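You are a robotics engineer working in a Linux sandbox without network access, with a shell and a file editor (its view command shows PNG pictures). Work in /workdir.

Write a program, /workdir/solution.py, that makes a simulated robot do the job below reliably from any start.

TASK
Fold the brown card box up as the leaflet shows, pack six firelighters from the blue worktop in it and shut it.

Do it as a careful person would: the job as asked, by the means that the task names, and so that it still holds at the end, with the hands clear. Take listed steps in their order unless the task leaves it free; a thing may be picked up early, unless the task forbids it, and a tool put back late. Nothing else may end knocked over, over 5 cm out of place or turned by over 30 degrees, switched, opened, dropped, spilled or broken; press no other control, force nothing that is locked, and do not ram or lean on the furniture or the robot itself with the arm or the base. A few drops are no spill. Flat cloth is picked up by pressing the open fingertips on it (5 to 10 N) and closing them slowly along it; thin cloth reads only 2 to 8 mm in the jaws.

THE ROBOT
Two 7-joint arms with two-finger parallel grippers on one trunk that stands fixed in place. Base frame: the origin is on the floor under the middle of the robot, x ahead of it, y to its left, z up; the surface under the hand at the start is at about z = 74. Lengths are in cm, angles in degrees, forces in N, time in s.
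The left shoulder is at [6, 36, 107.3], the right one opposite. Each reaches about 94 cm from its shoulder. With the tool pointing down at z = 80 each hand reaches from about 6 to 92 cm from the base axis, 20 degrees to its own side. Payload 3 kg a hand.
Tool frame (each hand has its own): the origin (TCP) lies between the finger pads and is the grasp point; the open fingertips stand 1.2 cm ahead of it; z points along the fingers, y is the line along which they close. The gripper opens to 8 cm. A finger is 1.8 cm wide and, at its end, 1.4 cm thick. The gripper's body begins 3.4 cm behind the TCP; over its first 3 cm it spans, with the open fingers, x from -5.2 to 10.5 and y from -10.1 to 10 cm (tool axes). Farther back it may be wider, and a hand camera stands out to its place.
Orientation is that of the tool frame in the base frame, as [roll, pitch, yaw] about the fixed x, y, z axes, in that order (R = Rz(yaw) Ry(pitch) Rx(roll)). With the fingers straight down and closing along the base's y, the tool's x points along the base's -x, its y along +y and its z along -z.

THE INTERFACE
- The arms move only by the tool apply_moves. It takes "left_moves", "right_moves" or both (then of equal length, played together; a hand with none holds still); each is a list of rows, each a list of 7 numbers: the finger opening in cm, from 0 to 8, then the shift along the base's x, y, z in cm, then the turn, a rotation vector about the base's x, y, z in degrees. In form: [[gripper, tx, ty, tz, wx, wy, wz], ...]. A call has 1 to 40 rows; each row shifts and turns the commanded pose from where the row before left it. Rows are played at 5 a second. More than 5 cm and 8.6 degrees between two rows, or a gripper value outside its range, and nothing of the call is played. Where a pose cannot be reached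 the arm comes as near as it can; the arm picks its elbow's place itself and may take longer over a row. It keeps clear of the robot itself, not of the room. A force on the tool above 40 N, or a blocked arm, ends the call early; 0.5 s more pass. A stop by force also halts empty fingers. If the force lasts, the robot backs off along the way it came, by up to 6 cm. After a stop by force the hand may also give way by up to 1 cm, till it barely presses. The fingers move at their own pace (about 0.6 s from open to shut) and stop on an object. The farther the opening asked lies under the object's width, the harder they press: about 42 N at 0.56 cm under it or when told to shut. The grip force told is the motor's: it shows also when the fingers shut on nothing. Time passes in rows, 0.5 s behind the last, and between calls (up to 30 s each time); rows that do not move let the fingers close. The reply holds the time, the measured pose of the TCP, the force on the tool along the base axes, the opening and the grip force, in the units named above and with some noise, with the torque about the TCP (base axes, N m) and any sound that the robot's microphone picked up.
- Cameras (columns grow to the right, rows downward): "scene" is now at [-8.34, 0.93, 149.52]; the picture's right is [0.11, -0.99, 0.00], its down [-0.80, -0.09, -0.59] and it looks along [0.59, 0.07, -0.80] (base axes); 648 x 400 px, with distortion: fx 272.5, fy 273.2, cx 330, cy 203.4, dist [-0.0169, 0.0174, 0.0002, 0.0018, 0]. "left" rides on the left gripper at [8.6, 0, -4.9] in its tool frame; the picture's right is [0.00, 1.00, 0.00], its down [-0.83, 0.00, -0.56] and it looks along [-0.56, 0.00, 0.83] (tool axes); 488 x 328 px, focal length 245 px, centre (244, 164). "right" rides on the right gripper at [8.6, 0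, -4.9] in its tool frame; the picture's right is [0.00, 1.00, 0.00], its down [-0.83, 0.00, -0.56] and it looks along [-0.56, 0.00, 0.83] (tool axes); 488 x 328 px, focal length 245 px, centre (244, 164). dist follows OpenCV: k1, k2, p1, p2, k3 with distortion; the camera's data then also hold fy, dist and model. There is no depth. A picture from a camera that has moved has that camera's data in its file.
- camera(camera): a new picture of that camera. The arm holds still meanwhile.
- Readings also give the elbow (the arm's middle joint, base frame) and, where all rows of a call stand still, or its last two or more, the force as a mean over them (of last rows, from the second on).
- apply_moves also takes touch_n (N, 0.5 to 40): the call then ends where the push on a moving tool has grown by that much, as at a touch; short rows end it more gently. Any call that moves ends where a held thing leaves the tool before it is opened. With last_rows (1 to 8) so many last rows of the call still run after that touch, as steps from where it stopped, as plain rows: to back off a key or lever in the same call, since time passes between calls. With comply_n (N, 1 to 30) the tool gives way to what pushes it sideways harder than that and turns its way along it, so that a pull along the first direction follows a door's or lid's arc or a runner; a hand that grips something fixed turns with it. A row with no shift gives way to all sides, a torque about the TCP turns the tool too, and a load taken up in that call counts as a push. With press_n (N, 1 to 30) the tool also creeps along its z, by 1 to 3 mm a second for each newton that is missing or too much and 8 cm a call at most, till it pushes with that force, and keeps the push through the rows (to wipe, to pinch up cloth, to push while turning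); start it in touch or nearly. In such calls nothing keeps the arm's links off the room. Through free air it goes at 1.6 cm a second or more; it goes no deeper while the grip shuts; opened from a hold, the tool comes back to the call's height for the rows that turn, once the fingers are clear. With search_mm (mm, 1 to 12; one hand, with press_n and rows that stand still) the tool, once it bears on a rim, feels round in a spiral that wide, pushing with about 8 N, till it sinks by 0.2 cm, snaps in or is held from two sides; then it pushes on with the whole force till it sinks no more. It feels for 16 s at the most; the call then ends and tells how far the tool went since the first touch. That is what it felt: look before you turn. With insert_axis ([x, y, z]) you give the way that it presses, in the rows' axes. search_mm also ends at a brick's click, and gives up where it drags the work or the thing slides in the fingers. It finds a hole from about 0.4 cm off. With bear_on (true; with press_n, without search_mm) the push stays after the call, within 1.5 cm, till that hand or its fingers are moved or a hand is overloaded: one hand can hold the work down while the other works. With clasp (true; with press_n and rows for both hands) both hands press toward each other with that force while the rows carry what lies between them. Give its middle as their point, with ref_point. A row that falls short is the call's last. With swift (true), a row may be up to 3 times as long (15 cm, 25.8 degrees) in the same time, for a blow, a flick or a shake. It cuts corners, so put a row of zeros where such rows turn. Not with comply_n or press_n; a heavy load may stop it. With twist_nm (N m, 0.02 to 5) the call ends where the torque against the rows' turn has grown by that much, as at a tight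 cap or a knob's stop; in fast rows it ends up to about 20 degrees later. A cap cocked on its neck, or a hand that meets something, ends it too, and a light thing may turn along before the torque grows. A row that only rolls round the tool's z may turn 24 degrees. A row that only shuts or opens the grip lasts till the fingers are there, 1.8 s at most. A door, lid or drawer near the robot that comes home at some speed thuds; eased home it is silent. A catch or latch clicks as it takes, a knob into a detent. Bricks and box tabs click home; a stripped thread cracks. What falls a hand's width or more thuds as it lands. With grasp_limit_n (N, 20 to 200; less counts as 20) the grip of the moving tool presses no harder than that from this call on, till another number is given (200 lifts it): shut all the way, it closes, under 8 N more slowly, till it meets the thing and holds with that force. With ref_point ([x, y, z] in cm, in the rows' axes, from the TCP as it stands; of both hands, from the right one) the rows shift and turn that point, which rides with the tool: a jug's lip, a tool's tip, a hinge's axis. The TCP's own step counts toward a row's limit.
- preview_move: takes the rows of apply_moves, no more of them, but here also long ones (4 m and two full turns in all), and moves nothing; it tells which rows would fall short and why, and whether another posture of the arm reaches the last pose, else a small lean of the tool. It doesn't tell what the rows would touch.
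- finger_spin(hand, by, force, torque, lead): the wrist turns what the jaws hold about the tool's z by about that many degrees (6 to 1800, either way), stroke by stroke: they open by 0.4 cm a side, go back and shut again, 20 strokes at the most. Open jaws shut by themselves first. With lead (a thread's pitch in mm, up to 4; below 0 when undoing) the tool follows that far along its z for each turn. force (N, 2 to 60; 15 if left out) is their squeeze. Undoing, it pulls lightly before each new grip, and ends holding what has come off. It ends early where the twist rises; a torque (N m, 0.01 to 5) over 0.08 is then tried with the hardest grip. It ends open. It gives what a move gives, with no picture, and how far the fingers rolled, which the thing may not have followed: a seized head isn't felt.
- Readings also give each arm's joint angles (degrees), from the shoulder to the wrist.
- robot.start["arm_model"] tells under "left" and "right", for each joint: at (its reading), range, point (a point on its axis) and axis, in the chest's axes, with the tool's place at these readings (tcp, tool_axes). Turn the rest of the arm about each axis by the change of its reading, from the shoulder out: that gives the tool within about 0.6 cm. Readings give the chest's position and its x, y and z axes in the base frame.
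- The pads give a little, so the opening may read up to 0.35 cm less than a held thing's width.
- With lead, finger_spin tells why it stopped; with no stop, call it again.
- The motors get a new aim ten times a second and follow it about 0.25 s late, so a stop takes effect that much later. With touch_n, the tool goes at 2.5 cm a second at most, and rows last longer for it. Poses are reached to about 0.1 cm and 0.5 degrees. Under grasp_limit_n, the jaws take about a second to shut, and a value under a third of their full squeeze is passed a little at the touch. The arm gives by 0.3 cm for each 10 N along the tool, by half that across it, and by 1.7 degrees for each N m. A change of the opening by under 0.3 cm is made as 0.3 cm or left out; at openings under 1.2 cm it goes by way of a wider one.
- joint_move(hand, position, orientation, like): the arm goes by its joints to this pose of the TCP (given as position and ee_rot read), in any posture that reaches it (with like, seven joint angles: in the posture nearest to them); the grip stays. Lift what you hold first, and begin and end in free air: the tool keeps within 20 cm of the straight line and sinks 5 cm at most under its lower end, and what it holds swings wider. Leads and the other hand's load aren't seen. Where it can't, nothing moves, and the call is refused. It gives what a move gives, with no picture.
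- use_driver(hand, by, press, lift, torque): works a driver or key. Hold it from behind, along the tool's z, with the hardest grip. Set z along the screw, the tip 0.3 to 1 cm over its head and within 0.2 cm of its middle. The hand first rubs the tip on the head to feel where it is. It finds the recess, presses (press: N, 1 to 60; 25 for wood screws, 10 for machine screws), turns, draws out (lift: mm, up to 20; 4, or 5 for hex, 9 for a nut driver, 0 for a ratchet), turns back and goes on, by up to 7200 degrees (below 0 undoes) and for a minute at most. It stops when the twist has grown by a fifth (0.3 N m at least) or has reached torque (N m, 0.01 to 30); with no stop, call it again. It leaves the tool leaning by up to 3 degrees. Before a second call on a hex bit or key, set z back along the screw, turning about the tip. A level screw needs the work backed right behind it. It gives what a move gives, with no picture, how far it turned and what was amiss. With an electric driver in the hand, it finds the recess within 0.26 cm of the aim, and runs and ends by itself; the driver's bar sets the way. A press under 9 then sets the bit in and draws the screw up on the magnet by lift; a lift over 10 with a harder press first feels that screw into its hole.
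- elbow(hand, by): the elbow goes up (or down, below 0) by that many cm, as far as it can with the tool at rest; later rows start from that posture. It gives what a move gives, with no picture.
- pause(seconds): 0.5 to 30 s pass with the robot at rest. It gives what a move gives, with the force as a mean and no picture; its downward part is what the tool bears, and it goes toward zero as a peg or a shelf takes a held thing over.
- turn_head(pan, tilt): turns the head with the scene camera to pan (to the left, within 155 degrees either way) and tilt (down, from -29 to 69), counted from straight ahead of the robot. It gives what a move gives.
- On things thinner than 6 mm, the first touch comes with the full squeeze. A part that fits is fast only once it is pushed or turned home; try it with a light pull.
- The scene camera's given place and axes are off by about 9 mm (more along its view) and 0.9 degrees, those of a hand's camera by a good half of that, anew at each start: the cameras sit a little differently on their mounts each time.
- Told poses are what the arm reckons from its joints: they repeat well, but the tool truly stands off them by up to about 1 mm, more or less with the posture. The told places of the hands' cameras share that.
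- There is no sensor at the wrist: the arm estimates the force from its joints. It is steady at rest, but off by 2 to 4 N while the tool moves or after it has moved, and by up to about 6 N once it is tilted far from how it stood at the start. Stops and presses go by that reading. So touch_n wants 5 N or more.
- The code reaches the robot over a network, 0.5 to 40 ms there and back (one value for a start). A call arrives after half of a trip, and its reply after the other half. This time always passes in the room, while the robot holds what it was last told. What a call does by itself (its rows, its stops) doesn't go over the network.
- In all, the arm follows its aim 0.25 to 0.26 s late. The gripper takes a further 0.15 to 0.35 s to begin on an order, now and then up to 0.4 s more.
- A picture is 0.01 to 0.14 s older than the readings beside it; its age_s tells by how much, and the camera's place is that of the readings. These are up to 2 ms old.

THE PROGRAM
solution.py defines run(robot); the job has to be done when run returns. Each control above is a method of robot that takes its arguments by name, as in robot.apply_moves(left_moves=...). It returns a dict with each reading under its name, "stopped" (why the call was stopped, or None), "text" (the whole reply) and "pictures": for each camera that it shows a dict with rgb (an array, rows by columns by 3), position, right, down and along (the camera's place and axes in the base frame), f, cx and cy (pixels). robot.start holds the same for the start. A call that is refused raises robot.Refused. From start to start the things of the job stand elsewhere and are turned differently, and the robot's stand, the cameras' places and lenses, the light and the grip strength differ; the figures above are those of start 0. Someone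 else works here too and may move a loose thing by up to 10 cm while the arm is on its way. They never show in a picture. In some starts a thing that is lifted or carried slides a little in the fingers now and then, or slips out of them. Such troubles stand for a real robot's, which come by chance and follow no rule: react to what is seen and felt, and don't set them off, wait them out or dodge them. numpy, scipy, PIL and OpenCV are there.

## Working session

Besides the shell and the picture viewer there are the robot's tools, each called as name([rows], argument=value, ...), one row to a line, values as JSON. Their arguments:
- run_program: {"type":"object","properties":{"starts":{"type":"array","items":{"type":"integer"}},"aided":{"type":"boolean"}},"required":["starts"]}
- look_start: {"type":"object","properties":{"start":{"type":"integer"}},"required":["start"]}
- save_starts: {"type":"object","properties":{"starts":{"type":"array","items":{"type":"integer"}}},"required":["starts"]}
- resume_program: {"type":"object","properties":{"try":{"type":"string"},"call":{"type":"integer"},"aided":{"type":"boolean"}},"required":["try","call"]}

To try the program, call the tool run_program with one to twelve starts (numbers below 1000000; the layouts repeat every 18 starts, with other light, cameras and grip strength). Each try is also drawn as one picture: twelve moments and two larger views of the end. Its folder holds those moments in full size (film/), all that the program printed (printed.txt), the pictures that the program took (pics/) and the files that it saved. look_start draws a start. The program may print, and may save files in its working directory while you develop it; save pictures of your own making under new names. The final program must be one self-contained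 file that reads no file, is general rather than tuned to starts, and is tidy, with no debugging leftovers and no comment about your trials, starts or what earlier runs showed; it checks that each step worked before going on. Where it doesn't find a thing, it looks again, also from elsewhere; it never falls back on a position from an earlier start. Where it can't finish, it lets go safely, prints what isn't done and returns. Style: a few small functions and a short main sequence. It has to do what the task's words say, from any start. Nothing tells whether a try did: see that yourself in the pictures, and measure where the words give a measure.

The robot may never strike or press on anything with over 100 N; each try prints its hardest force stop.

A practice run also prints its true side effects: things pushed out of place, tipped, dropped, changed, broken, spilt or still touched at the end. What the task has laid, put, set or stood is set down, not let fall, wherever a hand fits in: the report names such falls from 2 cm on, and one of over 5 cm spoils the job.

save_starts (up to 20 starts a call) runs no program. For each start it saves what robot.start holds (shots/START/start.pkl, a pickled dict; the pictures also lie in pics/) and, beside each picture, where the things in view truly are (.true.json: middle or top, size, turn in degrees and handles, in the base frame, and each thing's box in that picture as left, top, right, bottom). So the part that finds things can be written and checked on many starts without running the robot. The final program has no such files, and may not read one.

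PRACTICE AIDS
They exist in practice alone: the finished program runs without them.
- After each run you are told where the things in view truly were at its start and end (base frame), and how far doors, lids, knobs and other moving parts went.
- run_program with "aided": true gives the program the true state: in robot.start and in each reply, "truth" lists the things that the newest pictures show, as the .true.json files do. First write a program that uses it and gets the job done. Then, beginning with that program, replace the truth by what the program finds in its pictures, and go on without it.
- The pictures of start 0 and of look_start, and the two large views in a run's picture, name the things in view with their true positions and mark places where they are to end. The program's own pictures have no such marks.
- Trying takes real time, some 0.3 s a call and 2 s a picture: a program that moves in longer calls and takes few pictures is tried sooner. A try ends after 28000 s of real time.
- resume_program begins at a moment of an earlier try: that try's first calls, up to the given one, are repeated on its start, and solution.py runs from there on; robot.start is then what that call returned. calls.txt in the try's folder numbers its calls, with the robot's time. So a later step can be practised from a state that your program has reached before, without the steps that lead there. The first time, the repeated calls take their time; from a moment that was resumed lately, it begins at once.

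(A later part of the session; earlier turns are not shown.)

```bash
cd /workdir; for f in e24 e30 e31 e33 c1 v1 v2; do echo "#### $f"; cat dev/$f.py; done; ls runs | tail -20; ls shots | head -30
```

```text
#### e24
def break_top(b,h='right',a=26):
    B=box(b); K=Crease(B,'inner wall',h); K.o=B(0,0,0)
    def G(a,th,r,g):
        q=joints(a,0,0)[0]+(r+TIP)*np.array([-cos(th),sin(th)])
        return K.pose(-q[0],q[1],th-90,[0,0,0],g)
    hover(b,**{h:G(a,66,7,3.2)}); b.go(step=1.5,**{h:[G(a,66,0.15,3.2)]}); log('  at',st(b,h,B))
    b.grip(h,0,3,grasp_limit_n=200); log('  clamp',st(b,h,B))
    for S in (((a,80),(a,92)),((a+2,105),(a+4,118))):
        b.move(step=0.4,turn=4,**{h:[G(*x,0.15,0) for x in S]}); log('  ',S[-1],st(b,h,B))
    b.take(b.robot.pause(seconds=6))
    b.move(step=0.4,turn=4,**{h:[G(a+2,90,0.15,0)]}); log('  back',st(b,h,B))
    b.grip(h,3); b.go(**{h:[G(a+2,90,6,3)]}); log('  off',st(b,h,B))
def roll(b,h='right'):
    B=box(b); o=OTHER[h]; v=0
    a0=np.array([b.A[n] for n in ('front wall','wall top','inner wall')])
    hold(b,o,B,20,0,B.yaw+90*SIGN[o],0.6)
    R=hand(B.yaw+90*SIGN[h]); w=2.8; r=2.6
    P=lambda u,z,g=w:(B(u,v,z+TIP),R,g)
    lead=lambda q:P(q[0]-FINGER-w/2,q[1])
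    trail=lambda q:P(q[0]-w/2,q[1])
    q=chain(*a0,r)-[1.5,0]
    b.go(**{h:[lead(q+[0,4])]}); b.go(step=2,**{h:[lead(q)]})
    b.move(step=0.5,**{h:[lead(chain(*s,r)) for s in np.linspace(a0,[89,62,25],6)]}); log('  up',st(b,h,B))
    for s in ([90,72,35],[90,80,45],[90,85,55]):
        b.move(step=0.5,**{h:[trail(chain(*s,r-FINGER+0.4))]}); log('  ',s,st(b,h,B))
    J=lambda w,z,g=None:P(-7.31+w/2,z,w if g is None else g)
    b.go(**{o:[(b.pose(o)[0]+[0,0,8],b.pose(o)[1])]}); log('  free',st(b,h,B))
    until(b,step=0.3,**{h:[J(2.8,1.2)]}); log('  deep',st(b,h,B)); b.take(b.robot.pause(seconds=6))
    for w_,z,g in ((2.2,1.3,None),(1.7,1.7,None),(1.3,2.0,None),(1.3,1.4,None),(0.95,1.6,0),(0.95,1.2,0),(0.95,0.8,0)):
        until(b,step=0.1,**{h:[J(w_,z,g)]},opt=dict(grasp_limit_n=20)); log('  ',w_,z,st(b,h,B))
    b.grip(h,0,3,grasp_limit_n=200); log('  hard',st(b,h,B))
    b.grip(h,4); log('  open',st(b,h,B)); b.shift(h,[0,0,8],step=3); log('  up',st(b,h,B))
def run(robot):
    b=Bot(robot); b.edge=22.6; b.cam('scene'); b.handle=((0,-9.15),90); b.mute=['back ear']
    break_top(b); roll(b)
    rest(b,*HANDS); peek(b); b.cam('scene')
#### e30
def lid_over(b,wing):
    B=box(b)
    H=lambda z:put(B(-1,0,CARD+z),hand(90),[0,0,TIP],0)
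    hover(b,left=H(9)); b.go(step=3,left=[H(0.4)]); bear(b,'left',20,8)
    for name,th in (('left lid wing',wing),('right lid wing',wing)):
        k=Crease(box(b),name,'right')
        crease_over(b,'right',k,66,th,2.3)
    rest(b,*HANDS); b.cam('scene')
def flappt(w,l,f,r):
    e=lambda t:np.array([cos(t),sin(t)])
    return lidpt(w,l,13.34)+r*e(w+l+f)+0.15*e(w+l+f-90)
def shut(b,h='right',s=11.8):
    B=box(b); o=OTHER[h]
    H=lambda z,du=0:put(B(-7.35+du,0,3.3+z),B.R*ry(-45)*hand(180),[-0.88,0,TIP],0)
    hover(b,**{o:H(8,-2)}); b.go(step=3,**{o:[H(0,-2),H(0)]})
    P=lambda w,l,off=0:pusher(B,w,l,s,50,off,az=0)
    p,R,g=P(42,0,3); hover(b,**{h:(p+B.R.apply([6,0,10]),R,0)}); b.go(step=2,**{h:[(p+B.R.apply([4,0,2]),R,0),P(42,0,3),P(42,0)]})
    b.move(step=1,**{h:[P(w,0) for w in range(48,89,8)]}); log('  push',st(b,h,B))
    for l in (20,35,48):
        b.move(step=0.7,turn=4,**{h:[P(87,t) for t in (l-10,l-5,l)]}); log('  lid',l,st(b,h,B))
    b.move(**{o:[H(0,-6)]})
    b.move(step=0.7,turn=4,**{h:[P(87,t) for t in (55,63)]}); log('  lid',st(b,h,B))
    def T(l,f,lean,off=0,w=87,r=2.2):
        q=flappt(w,l,f,r); return put(B(q[0],0,q[1]),B.R*ry(-lean)*hand(180),[-0.88,0,TIP+off],0)
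    b.move(step=2,**{o:[H(8,-6),T(62,68,30,3)]}); b.move(step=0.5,**{o:[T(63,68,30),T(66,68,30)]}); log('  take',st(b,o,B))
    K=lambda z,du:put(B(7.5+du,0,3.0+z),B.R*ry(25)*hand(0),[-0.88,0,TIP],0)
    p,R,g=P(87,63,2)
    b.move(step=1.5,**{h:[(p,R,0),K(6,2),K(0,2)]}); log('  away',st(b,o,B))
    b.move(step=0.5,**{h:[K(0,0)]}); log('  stop',st(b,h,B))
    for l,f,lean in ((67,78,25),(68,88,20),(70,98,15),(73,104,15),(77,103,15),(80,101,15),(81.5,100,15)):
        b.move(step=0.25,turn=3,**{o:[T(l,f,lean)]}); log('  tuck',l,f,st(b,o,B),B.R.inv().apply(b.force(h)).round())
    b.shift(o,B.R.apply([-2,0,0.3]),step=0.25); log('  let',st(b,o,B))
    D=lambda z:put(B(-4.6,0,z),B.R*ry(-5)*hand(180),[0,0,TIP],0)
    b.shift(o,[0,0,6],step=2); b.move(step=2,**{o:[D(10),D(7)]}); log('  over',st(b,o,B))
    b.move(step=0.3,**{o:[D(3.9)]}); log('  down',st(b,o,B))
    b.take(b.robot.pause(seconds=8)); b.move(step=0.5,**{h:[K(0,3)]}); log('  free',st(b,o,B))
    b.shift(o,[0,0,1],step=0.3); log('  off',st(b,o,B)); b.shift(o,[0,0,12],step=2); log('  off',st(b,o,B))
def run(robot):
    b=Bot(robot); b.edge=22.6; b.cam('scene'); b.handle=((0,9.15),90); b.mute=['front','inner','top','side']
    place(b,np.array([b.edge+22,0]),-90)
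    lid_over(b,163); back_up(b)
    pack(b); shut(b); rest(b,*HANDS); b.cam('scene'); log(st(b,'left'))
    b.take(b.robot.pause(seconds=30)); log(st(b,'left'))
    B=box(b); b.go(right=[(B(20,0,16),B.R*ry(10)*hand(0),8)]); b.cam('right'); log(b.live)
#### e31
def lid_over(b,wing):
    B=box(b)
    H=lambda z:put(B(-1,0,CARD+z),hand(90),[0,0,TIP],0)
    hover(b,left=H(9)); b.go(step=3,left=[H(0.4)]); bear(b,'left',20,8)
    for name,th in (('left lid wing',wing),('right lid wing',wing)):
        k=Crease(box(b),name,'right')
        crease_over(b,'right',k,66,th,2.3)
    rest(b,*HANDS); b.cam('scene')
def flappt(w,l,f,r):
    e=lambda t:np.array([cos(t),sin(t)])
    return lidpt(w,l,13.34)+r*e(w+l+f)+0.15*e(w+l+f-90)
def shut(b,h='right',s=11.8):
    B=box(b); o=OTHER[h]
    F=lambda q,lean,off=0:put(B(q[0],0,q[1]),B.R*ry(-lean)*hand(0),[0.88,0,TIP+off],0)
    hover(b,**{o:F((-10,11),52)}); b.go(step=3,**{o:[F((-10,3.3),52),F((-7.35,3.3),52)]})
    P=lambda w,l,off=0:pusher(B,w,l,s,50,off,az=0)
    p,R,g=P(42,0,3); hover(b,**{h:(p+B.R.apply([6,0,10]),R,0)}); b.go(step=2,**{h:[(p+B.R.apply([4,0,2]),R,0),P(42,0,3),P(42,0)]})
    b.move(step=1,**{h:[P(w,0) for w in range(48,89,8)]}); log('  push',st(b,h,B))
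    for w,l in ((86,20),(85,35),(84,48),(85,58),(86,67)):
        b.move(step=0.7,turn=4,**{h:[P(w,t) for t in (l-8,l-4,l)]}); log('  lid',l,st(b,h,B))
    T=lambda l,f,lean,off=0:F(flappt(90,l,f,1.8),lean,off)
    b.move(step=2,**{o:[F((-10,3.3),52),T(63,68,52,3)]}); log('  up',st(b,o,B))
    b.move(step=0.5,**{o:[T(63,68,52),T(65,76,52)]}); log('  take',st(b,o,B))
    K=lambda z,du:put(B(7.4+du,0,3.0+z),B.R*ry(30)*hand(0),[-0.88,0,TIP],0)
    b.move(step=1.5,**{h:[P(86,67,2),K(6,2),K(0,2)]}); log('  away',st(b,o,B))
    b.move(step=0.5,**{h:[K(0,0)]}); log('  stop',st(b,h,B))
    for l,f,lean in ((67,80,40),(68,88,30),(70,98,22),(73,104,15),(77,103,12),(80,101,12),(82.5,100,12)):
        b.move(step=0.25,turn=3,**{o:[T(l,f,lean)]}); log('  tuck',l,f,st(b,o,B),B.R.inv().apply(b.force(h)).round())
    b.shift(o,B.R.apply([-2,0,0.3]),step=0.25); log('  let',st(b,o,B))
    D=lambda z:F((-3.8,z),12)
    b.shift(o,[0,0,6],step=2); b.move(step=2,**{o:[D(10),D(7)]}); log('  over',st(b,o,B))
    b.move(step=0.3,**{o:[D(4.1)]}); log('  down',st(b,o,B))
    b.take(b.robot.pause(seconds=8)); b.move(step=0.5,**{h:[K(0,3)]}); log('  free',st(b,o,B))
    b.shift(o,[0,0,1],step=0.3); log('  off',st(b,o,B)); b.shift(o,[0,0,12],step=2); log('  off',st(b,o,B))
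def run(robot):
    b=Bot(robot); b.edge=22.6; b.clear=96; b.cam('scene'); b.handle=((0,9.15),90); b.mute=['front','inner','top','side']
    rest(b,*HANDS); b.cam('scene')
    pack(b); shut(b); rest(b,*HANDS); b.cam('scene'); log(st(b,'left'))
    b.take(b.robot.pause(seconds=30)); b.cam('scene'); log(st(b,'left'))
    B=box(b); b.go(right=[(B(20,0,16),B.R*ry(10)*hand(0),8)]); b.cam('right'); log(b.live)
#### e33
def flappt(w,l,f,r):
    e=lambda t:np.array([cos(t),sin(t)])
    return lidpt(w,l,13.34)+r*e(w+l+f)+0.15*e(w+l+f-90)
def run(robot):
    b=Bot(robot); b.edge=22.6; b.clear=96; b.mute=['front','inner','top','side','wing']; h,o='right','left'
    B=Frame([44.58,6.08,74],rz(269.4)); B.yaw=269.4
    F=lambda q,lean,off=0:put(B(q[0],0,q[1]),B.R*ry(-lean)*hand(0),[0.88,0,TIP+off],0)
    T=lambda l,f,lean,r=2.0:F(flappt(90,l,f,r),lean)
    g=6.0
    V=lambda l,du=0,dz=0:put(B(7.35+du,0,3+dz),B.R*ry(101-l)*hand(90),[0,g/2,TIP],g)
    log(B.local(V(64)[0]))
    b.move(step=2,**{h:[(b.pose(h)[0]+B.R.apply([8,0,6]),b.pose(h)[1]),V(62,6,6),V(62,1.5,1)]}); log('  near',st(b,o,B))
    b.move(step=0.4,**{h:[V(62,0.7,0),V(64)]}); log('  V',st(b,h,B))
    for l,f,lean in ((67,82,48),(70,92,45),(73,102,42),(76,103,40),(79,102,38),(82,101,36)):
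        b.move(step=0.25,turn=2,**{o:[T(l,f,lean,min(2,2-(l-76)*0.17))],h:[V(l)]}); log('  tuck',l,f,st(b,o,B),B.R.inv().apply(b.force(h)).round())
    b.cam('scene')
    b.shift(o,B.R.apply([-2,0,0.6]),step=0.25); log('  let',st(b,o,B))
    b.shift(o,B.R.apply([-8,0,6]),step=3)
    for l in (86,90,93):
        b.move(step=0.25,turn=2,**{h:[V(l)]}); log('  down',l,st(b,h,B))
    b.take(b.robot.pause(seconds=8))
    b.move(step=0.3,**{h:[V(93,0.6,1)]}); log('  off',st(b,h,B)); b.shift(h,[0,0,12],step=2); log('  off',st(b,o,B))
    rest(b,*HANDS); b.cam('scene'); b.mute=[]; log(st(b,'left'))
    for i in range(3): b.take(b.robot.pause(seconds=30)); b.cam('scene'); log(b.live)
    B=box(b); hover(b,right=(B(20,0,16),B.R*ry(10)*hand(0),8)); b.cam('right'); log(b.live)
#### c1
import pickle
def aim_camera(target, azimuth, distance, tilt=0):
    turn = rz(azimuth) * ry(-tilt) * down(0)
    return put(np.array(target) - distance * turn.apply([-0.56, 0, 0.83]), turn, 8, [8.6, 0, -4.9])
def run(robot):
    a=Arms(robot); t=[t for t in robot.start['truth'] if t['name']=='brown card box'][0]
    M=Frame(*t['centre'][:2],t['yaw']+90)(6,0,0); out=[]
    a.rest(*HANDS); out.append(('scene',a.picture('scene')))
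    for h in HANDS:
        for az,d,tilt in ((90,44,0),(45,38,10),(120,30,34),(185,38,0)):
            a.travel({h:aim_camera(M,az*SIGN[h],d,tilt)},height=90); out.append((h,a.picture(h)))
        a.rest(h)
    pickle.dump((out,robot.start['truth']),open('cal.pkl','wb'))
#### v1
import sys,pickle,time; exec(open('/workdir/src/p1_motion.py').read()+open('/workdir/src/p2_vision.py').read())
np.set_printoptions(precision=2,suppress=True,linewidth=200)
def load(run):
    pics,T=pickle.load(open(f'/workdir/runs/{run}/cal.pkl','rb')); t=[t for t in T if t['name']=='brown card box'][0]
    M={c:np.zeros(6) for c in ('scene','left','right')}; V=[View(c,p,M[c]) for c,p in pics]
    s={n:0. for n in PANELS if n!='base'}; s.update(x=t['centre'][0],y=t['centre'][1],yaw=t['yaw']+90); return V,M,s,T
def rect(v,s,k=25,z=0.3):
    U,W=np.meshgrid(np.arange(-17,29,1/k),np.arange(14,-14,-1/k)); B=Frame(s['x'],s['y'],s['yaw'])
    P=B.origin+np.c_[U.ravel(),W.ravel(),U.ravel()*0+z]@B.turn.as_matrix().T
    px=v.project(P).reshape(*U.shape,2).astype('f4'); return cv2.remap(v.picture['rgb'],px[...,0],px[...,1],cv2.INTER_CUBIC)
if __name__=='__main__':
  for run in ('057_start3','057_start0'):
    V,M,s0,T=load(run); t0=time.time()
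    s=refine(V,s0,dict(x=3,y=3,yaw=5),M,(14,10,6,3,2,2)); print(run,time.time()-t0,[round(s[k]-s0[k],2) for k in ('x','y','yaw')],M)
    for v in V:
        p,sh,n,pt=v.outline(corners(s)); o,f=v.rim(pt,n,3); print(v.camera,len(o),f.sum(),o[f].mean().round(2),o[f].std().round(2),np.percentile(v.hue[v.draw(corners(s))>0],[5,50]),np.median(v.hue[v.blue]))
  k=28; im=rect(V[3],s,k)[...,::-1].copy()
  for p in PANELS.values(): cv2.polylines(im,[(np.array([[(u+17)*k,(14-v)*k] for u,v in p[3]])*16).astype('i4')],True,(0,255,0),1,cv2.LINE_AA,4)
  cv2.imwrite('/workdir/pics/v.png',im)
#### v2
exec(open('/workdir/dev/v1.py').read().split("if __name__")[0])
from collections import defaultdict
D=defaultdict(list); P=np.concatenate(list(SLABS.values())); acc=[]
for run in ('057_start3','057_start0'):
    V,M,s0,T=load(run); t0=time.time()
    s=refine(V,s0,dict(x=3,y=3,yaw=5),M,(14,10,6,3,2,2)); print(run,[round(float(s[k]-s0[k]),2) for k in ('x','y','yaw')],M,[t['pivot'] for t in T if t['name'].endswith(' lid')])
    for v in V:
        p,sh,n,pt=v.outline(corners(s)); o,f=v.rim(pt,n,3); print(v.camera,len(o),f.sum(),o[f].mean().round(2),o[f].std().round(2),np.percentile(v.hue[v.draw(corners(s))>0],[5,50]),end=' | ')
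        if v.camera=='scene': continue
        C=np.concatenate(corners(s))
        for (a,b),oo,ff in zip(p,o,f):
            if ff and np.linalg.norm(P[a,:2]-P[b,:2])>.1:
                d=np.linalg.norm(C[a]-v.picture['position'])/245
                D[tuple(sorted([(float(P[a,0]),abs(float(P[a,1]))),(float(P[b,0]),abs(float(P[b,1])))]))].append((oo*d,P[a,2]))
    print()
for k,v in sorted(D.items()):
    v=np.array(v); print(k,len(v),'top %.2f bottom %.2f'%(np.median(v[v[:,1]>0,0]),np.median(v[v[:,1]==0,0])))
k=40; ims=[rect(v,s,k)[:260] for v in (V[3],V[7])]+[rect(v,s,k)[::-1][:260] for v in (V[3],V[7])]
for im in ims:
  pass
im=np.vstack([np.ascontiguousarray(i[...,::-1]) for i in ims])
for j in range(4):
  for p in PANELS.values():
    if max(v for u,v in p[3])>7:cv2.polylines(im[j*260:j*260+260],[(np.array([[(u+17)*k,(14-v)*k] for u,v in p[3]])*16).astype('i4')],True,(0,255,0),1,cv2.LINE_AA,4)
cv2.imwrite('/workdir/pics/v.png',im[:780])
040_start1
041_start1
042_start1
043_start1
044_start1
045_start1
046_start1
047_start1
048_start1
049_start1
050_start1
051_start1
052_start1
053_start1
054_start1
055_start1
056_start1
057_start0
057_start2
057_start3
0
1
10
11
12
13
14
15
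16
17
2
3
4
5
6
7
8
9
```

View /workdir/start0/pics/000_scene.png

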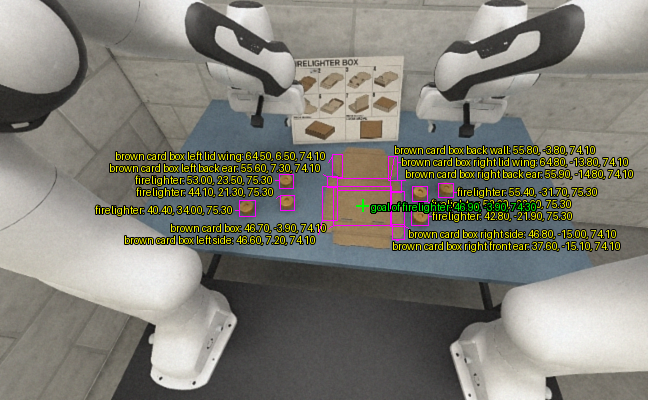

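```bash
cd /workdir; ls runs/056_start1 runs/056_start1/film runs/056_start1/pics | head -60; ls shots/0 shots/0/pics; cat shots/0/pics/*scene.true.json | head -c 2500; for f in e22 e23 e25 e26 e27 e28 e29 e18 e19 e20 e21; do echo "#### $f"; sed -n '/def run/,$p' dev/$f.py; done
```

```text
runs/056_start1:
calls.txt
film
film.png
log.txt
pics
printed.txt
solution.py

runs/056_start1/film:
00_1457s.png
01_1537s.png
02_1537s.png
03_1620s.png
04_1634s.png
05_1660s.png
06_1660s.png
07_1690s.png
08_1721s.png
09_1751s.png
10_1751s.png
11_1754s.png

runs/056_start1/pics:
608_scene.json
608_scene.png
619_scene.json
619_scene.png
621_scene.json
621_scene.png
623_scene.json
623_scene.png
625_scene.json
625_scene.png
627_right.json
627_right.png
shots/0:
pics
start.pkl

shots/0/pics:
000_left.json
000_left.png
000_left.true.json
000_right.json
000_right.png
000_right.true.json
000_scene.json
000_scene.png
000_scene.true.json
{"time_s": 0.0, "things": [{"name": "brown card box", "centre": [46.7, -3.9, 74.1], "size": [18.3, 14.3, 0.3], "yaw": -89.0, "tilt": 0, "foot_top_z": [74.0, 74.3], "box": [333, 186, 391, 225]}, {"name": "firelighter", "centre": [53.0, 23.5, 75.3], "size": [4.6, 4.5, 2.6], "yaw": 40.0, "tilt": 0, "foot_top_z": [74.0, 76.6], "box": [279, 174, 293, 188]}, {"name": "brown card box inside", "top": [46.9, -3.9, 74.3], "size": [15.6, 10.6], "yaw": -89.0}, {"name": "firelighter", "centre": [55.4, -31.7, 75.3], "size": [4.6, 4.5, 2.6], "yaw": 83.0, "tilt": 0, "foot_top_z": [74.0, 76.6], "box": [438, 183, 453, 197]}, {"name": "firelighter", "centre": [44.1, 21.3, 75.3], "size": [4.6, 4.5, 2.6], "yaw": -89.0, "tilt": 0, "foot_top_z": [74.0, 76.6], "box": [280, 195, 294, 210]}, {"name": "firelighter", "centre": [40.4, 34.0, 75.3], "size": [4.6, 4.5, 2.6], "yaw": -60.0, "tilt":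 0, "foot_top_z": [74.0, 76.6], "box": [239, 200, 255, 216]}, {"name": "firelighter", "centre": [42.8, -21.9, 75.3], "size": [4.6, 4.5, 2.6], "yaw": 54.0, "tilt": 0, "foot_top_z": [74.0, 76.6], "box": [411, 209, 428, 225]}, {"name": "firelighter", "centre": [52.6, -22.6, 75.3], "size": [4.6, 4.5, 2.6], "yaw": 177.0, "tilt": 0, "foot_top_z": [74.0, 76.6], "box": [412, 186, 427, 201]}, {"name": "brown card box right back ear", "centre": [55.9, -14.8, 74.1], "handles": [[57.5, -14.4, 74.1]], "moves": "turns", "axis": [0.01, -1.0, 0.0], "pivot": [53.7, -15.0, 74.1], "now": 0.0, "shut_open": [90.0, 0.0], "box": [390, 180, 401, 192]}, {"name": "brown card box right side", "centre": [46.8, -15.0, 74.1], "moves": "turns", "axis": [-1.0, -0.01, 0.0], "pivot": [46.8, -13.0, 74.1], "now": 0.0, "shut_open": [90.0, 0.0], "box": [390, 191, 404, 226]}, {"name": "brown card box right lid wing", "centre": [64.8, -13.8, 74.1], "handles": [[65.7, -14.6, 74.1]], "moves": "turns", "axis": [-1.0, -0.01, 0.0], "pivot": [64.5, -12.3, 74.1], "now": 0.0, "shut_open": [90.0, 0.0], "box": [388, 156, 397, 180]}, {"name": "brown card box left back ear", "centre": [55.6, 7.3, 74.1], "handles": [[57.2, 6.5, 74.1]], "moves": "turns", "axis": [0.01, -1.0, 0.0], "pivot": [53.4, 7.4, 74.1], "now": 0.0, "shut_open": [90.0, 0.0], "box": [327, 176, 337, 187]}, {"name": "brown card box left side", "centre": [46.6, 7.2, 74.1], "moves": "turns", "axis": [1.0, 0.01, 0.0], "pivot": [46.6, 5.3, 74.1], "now": 0.0, "shut_open": [90.0, 0.0], "box": [322, 186, 337, 220]}, {"name": "brown card box left lid wing", "centre": [64.5, 6.5, 74.1], "ha#### e22
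def run(robot):
    b=Bot(robot); b.edge=22.6; b.cam('scene'); b.handle=((0,-9.15),90); b.mute=['back ear']
    roll(b)
    rest(b,*HANDS); peek(b); b.cam('scene')
#### e23
def run(robot):
    b=Bot(robot); b.edge=22.6; b.cam('scene'); b.handle=((0,-9.15),90); b.mute=['back ear']
    front(b)
    rest(b,*HANDS); peek(b); b.cam('scene')
#### e25
def run(robot):
    b=Bot(robot); b.edge=22.6; b.cam('scene'); b.handle=((0,-9.15),90); b.mute=['ear','side','front','inner','top']
    for name in ('left lid wing','lid flap','right lid wing'): raise_flap(b,name,120)
    peek(b,u=15); b.cam('scene')
#### e26
def run(robot):
    b=Bot(robot); b.edge=22.6; b.cam('scene'); b.handle=((0,9.15),90); b.mute=['front','inner','top','side']
    place(b,np.array([b.edge+22,0]),-90)
    back_up(b); pack(b); peek(b,u=0); b.cam('scene')
#### e27
def run(robot):
    b=Bot(robot); b.edge=22.6; b.cam('scene'); b.handle=((0,9.15),90); b.mute=['front','inner','top','side']
    pack(b); shut(b); rest(b,*HANDS); peek(b,u=0); b.cam('scene')
#### e28
def run(robot):
    b=Bot(robot); b.edge=22.6; b.cam('scene'); b.handle=((0,9.15),90); b.mute=['front','inner','top','side']
    lid_over(b,163,166); back_up(b)
    pack(b); shut(b); rest(b,*HANDS); b.cam('scene')
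#### e29
def run(robot):
    b=Bot(robot); h='right'; b.mute=[]
    for N in (6,12,20,30):
        b.move(opt=dict(press_n=N),**{h:[(*b.cmd[h],0)]*10}); b.cmd[h]=b.pose(h); log(N,b.pose(h)[0],st(b,h),b.live)
    b.take(b.robot.pause(seconds=8))
    for i in range(3): b.shift(h,[0,0,0.6],step=0.3); log('  off',st(b,h))
    b.shift(h,[0,0,12],step=2); log('  off',st(b,h))
    rest(b,*HANDS); b.cam('scene')
#### e18
def run(robot):
    b=Bot(robot); b.edge=22.6; b.cam('scene'); b.handle=((0,-9.15),90)
    ears(b)
    b.go(right=[([32,-8,96],ry(20)*DOWN,8)]); b.cam('right'); rest(b,'right'); b.cam('scene'); log(b.A)
#### e19
def run(robot):
    b=Bot(robot); b.edge=22.6; b.cam('scene'); b.handle=((0,-9.15),90); b.mute=['back ear']
    front_up(b)
    b.go(right=[([32,-4,96],ry(25)*DOWN,8)]); b.cam('right'); log(b.A); rest(b,'right')
    roll(b)
    rest(b,*HANDS); b.go(right=[([30,-4,96],ry(25)*DOWN,8)]); b.cam('right'); rest(b,'right'); b.cam('scene'); log(b.A)
#### e20
def run(robot):
    b=Bot(robot); b.edge=22.6; b.mute=['back ear']
    rest(b,'right')
    roll(b)
    rest(b,*HANDS); b.go(right=[([30,-4,96],ry(25)*DOWN,8)]); b.cam('right'); rest(b,'right'); b.cam('scene'); log(b.A)
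#### e21
def run(robot):
    b=Bot(robot); b.edge=22.6; b.cam('scene'); b.handle=((0,-9.15),90)
    sides_over(b); ears(b); b.mute=['back ear']
    front_up(b); peek(b)
    roll(b)
    rest(b,*HANDS); peek(b); b.cam('scene')
```

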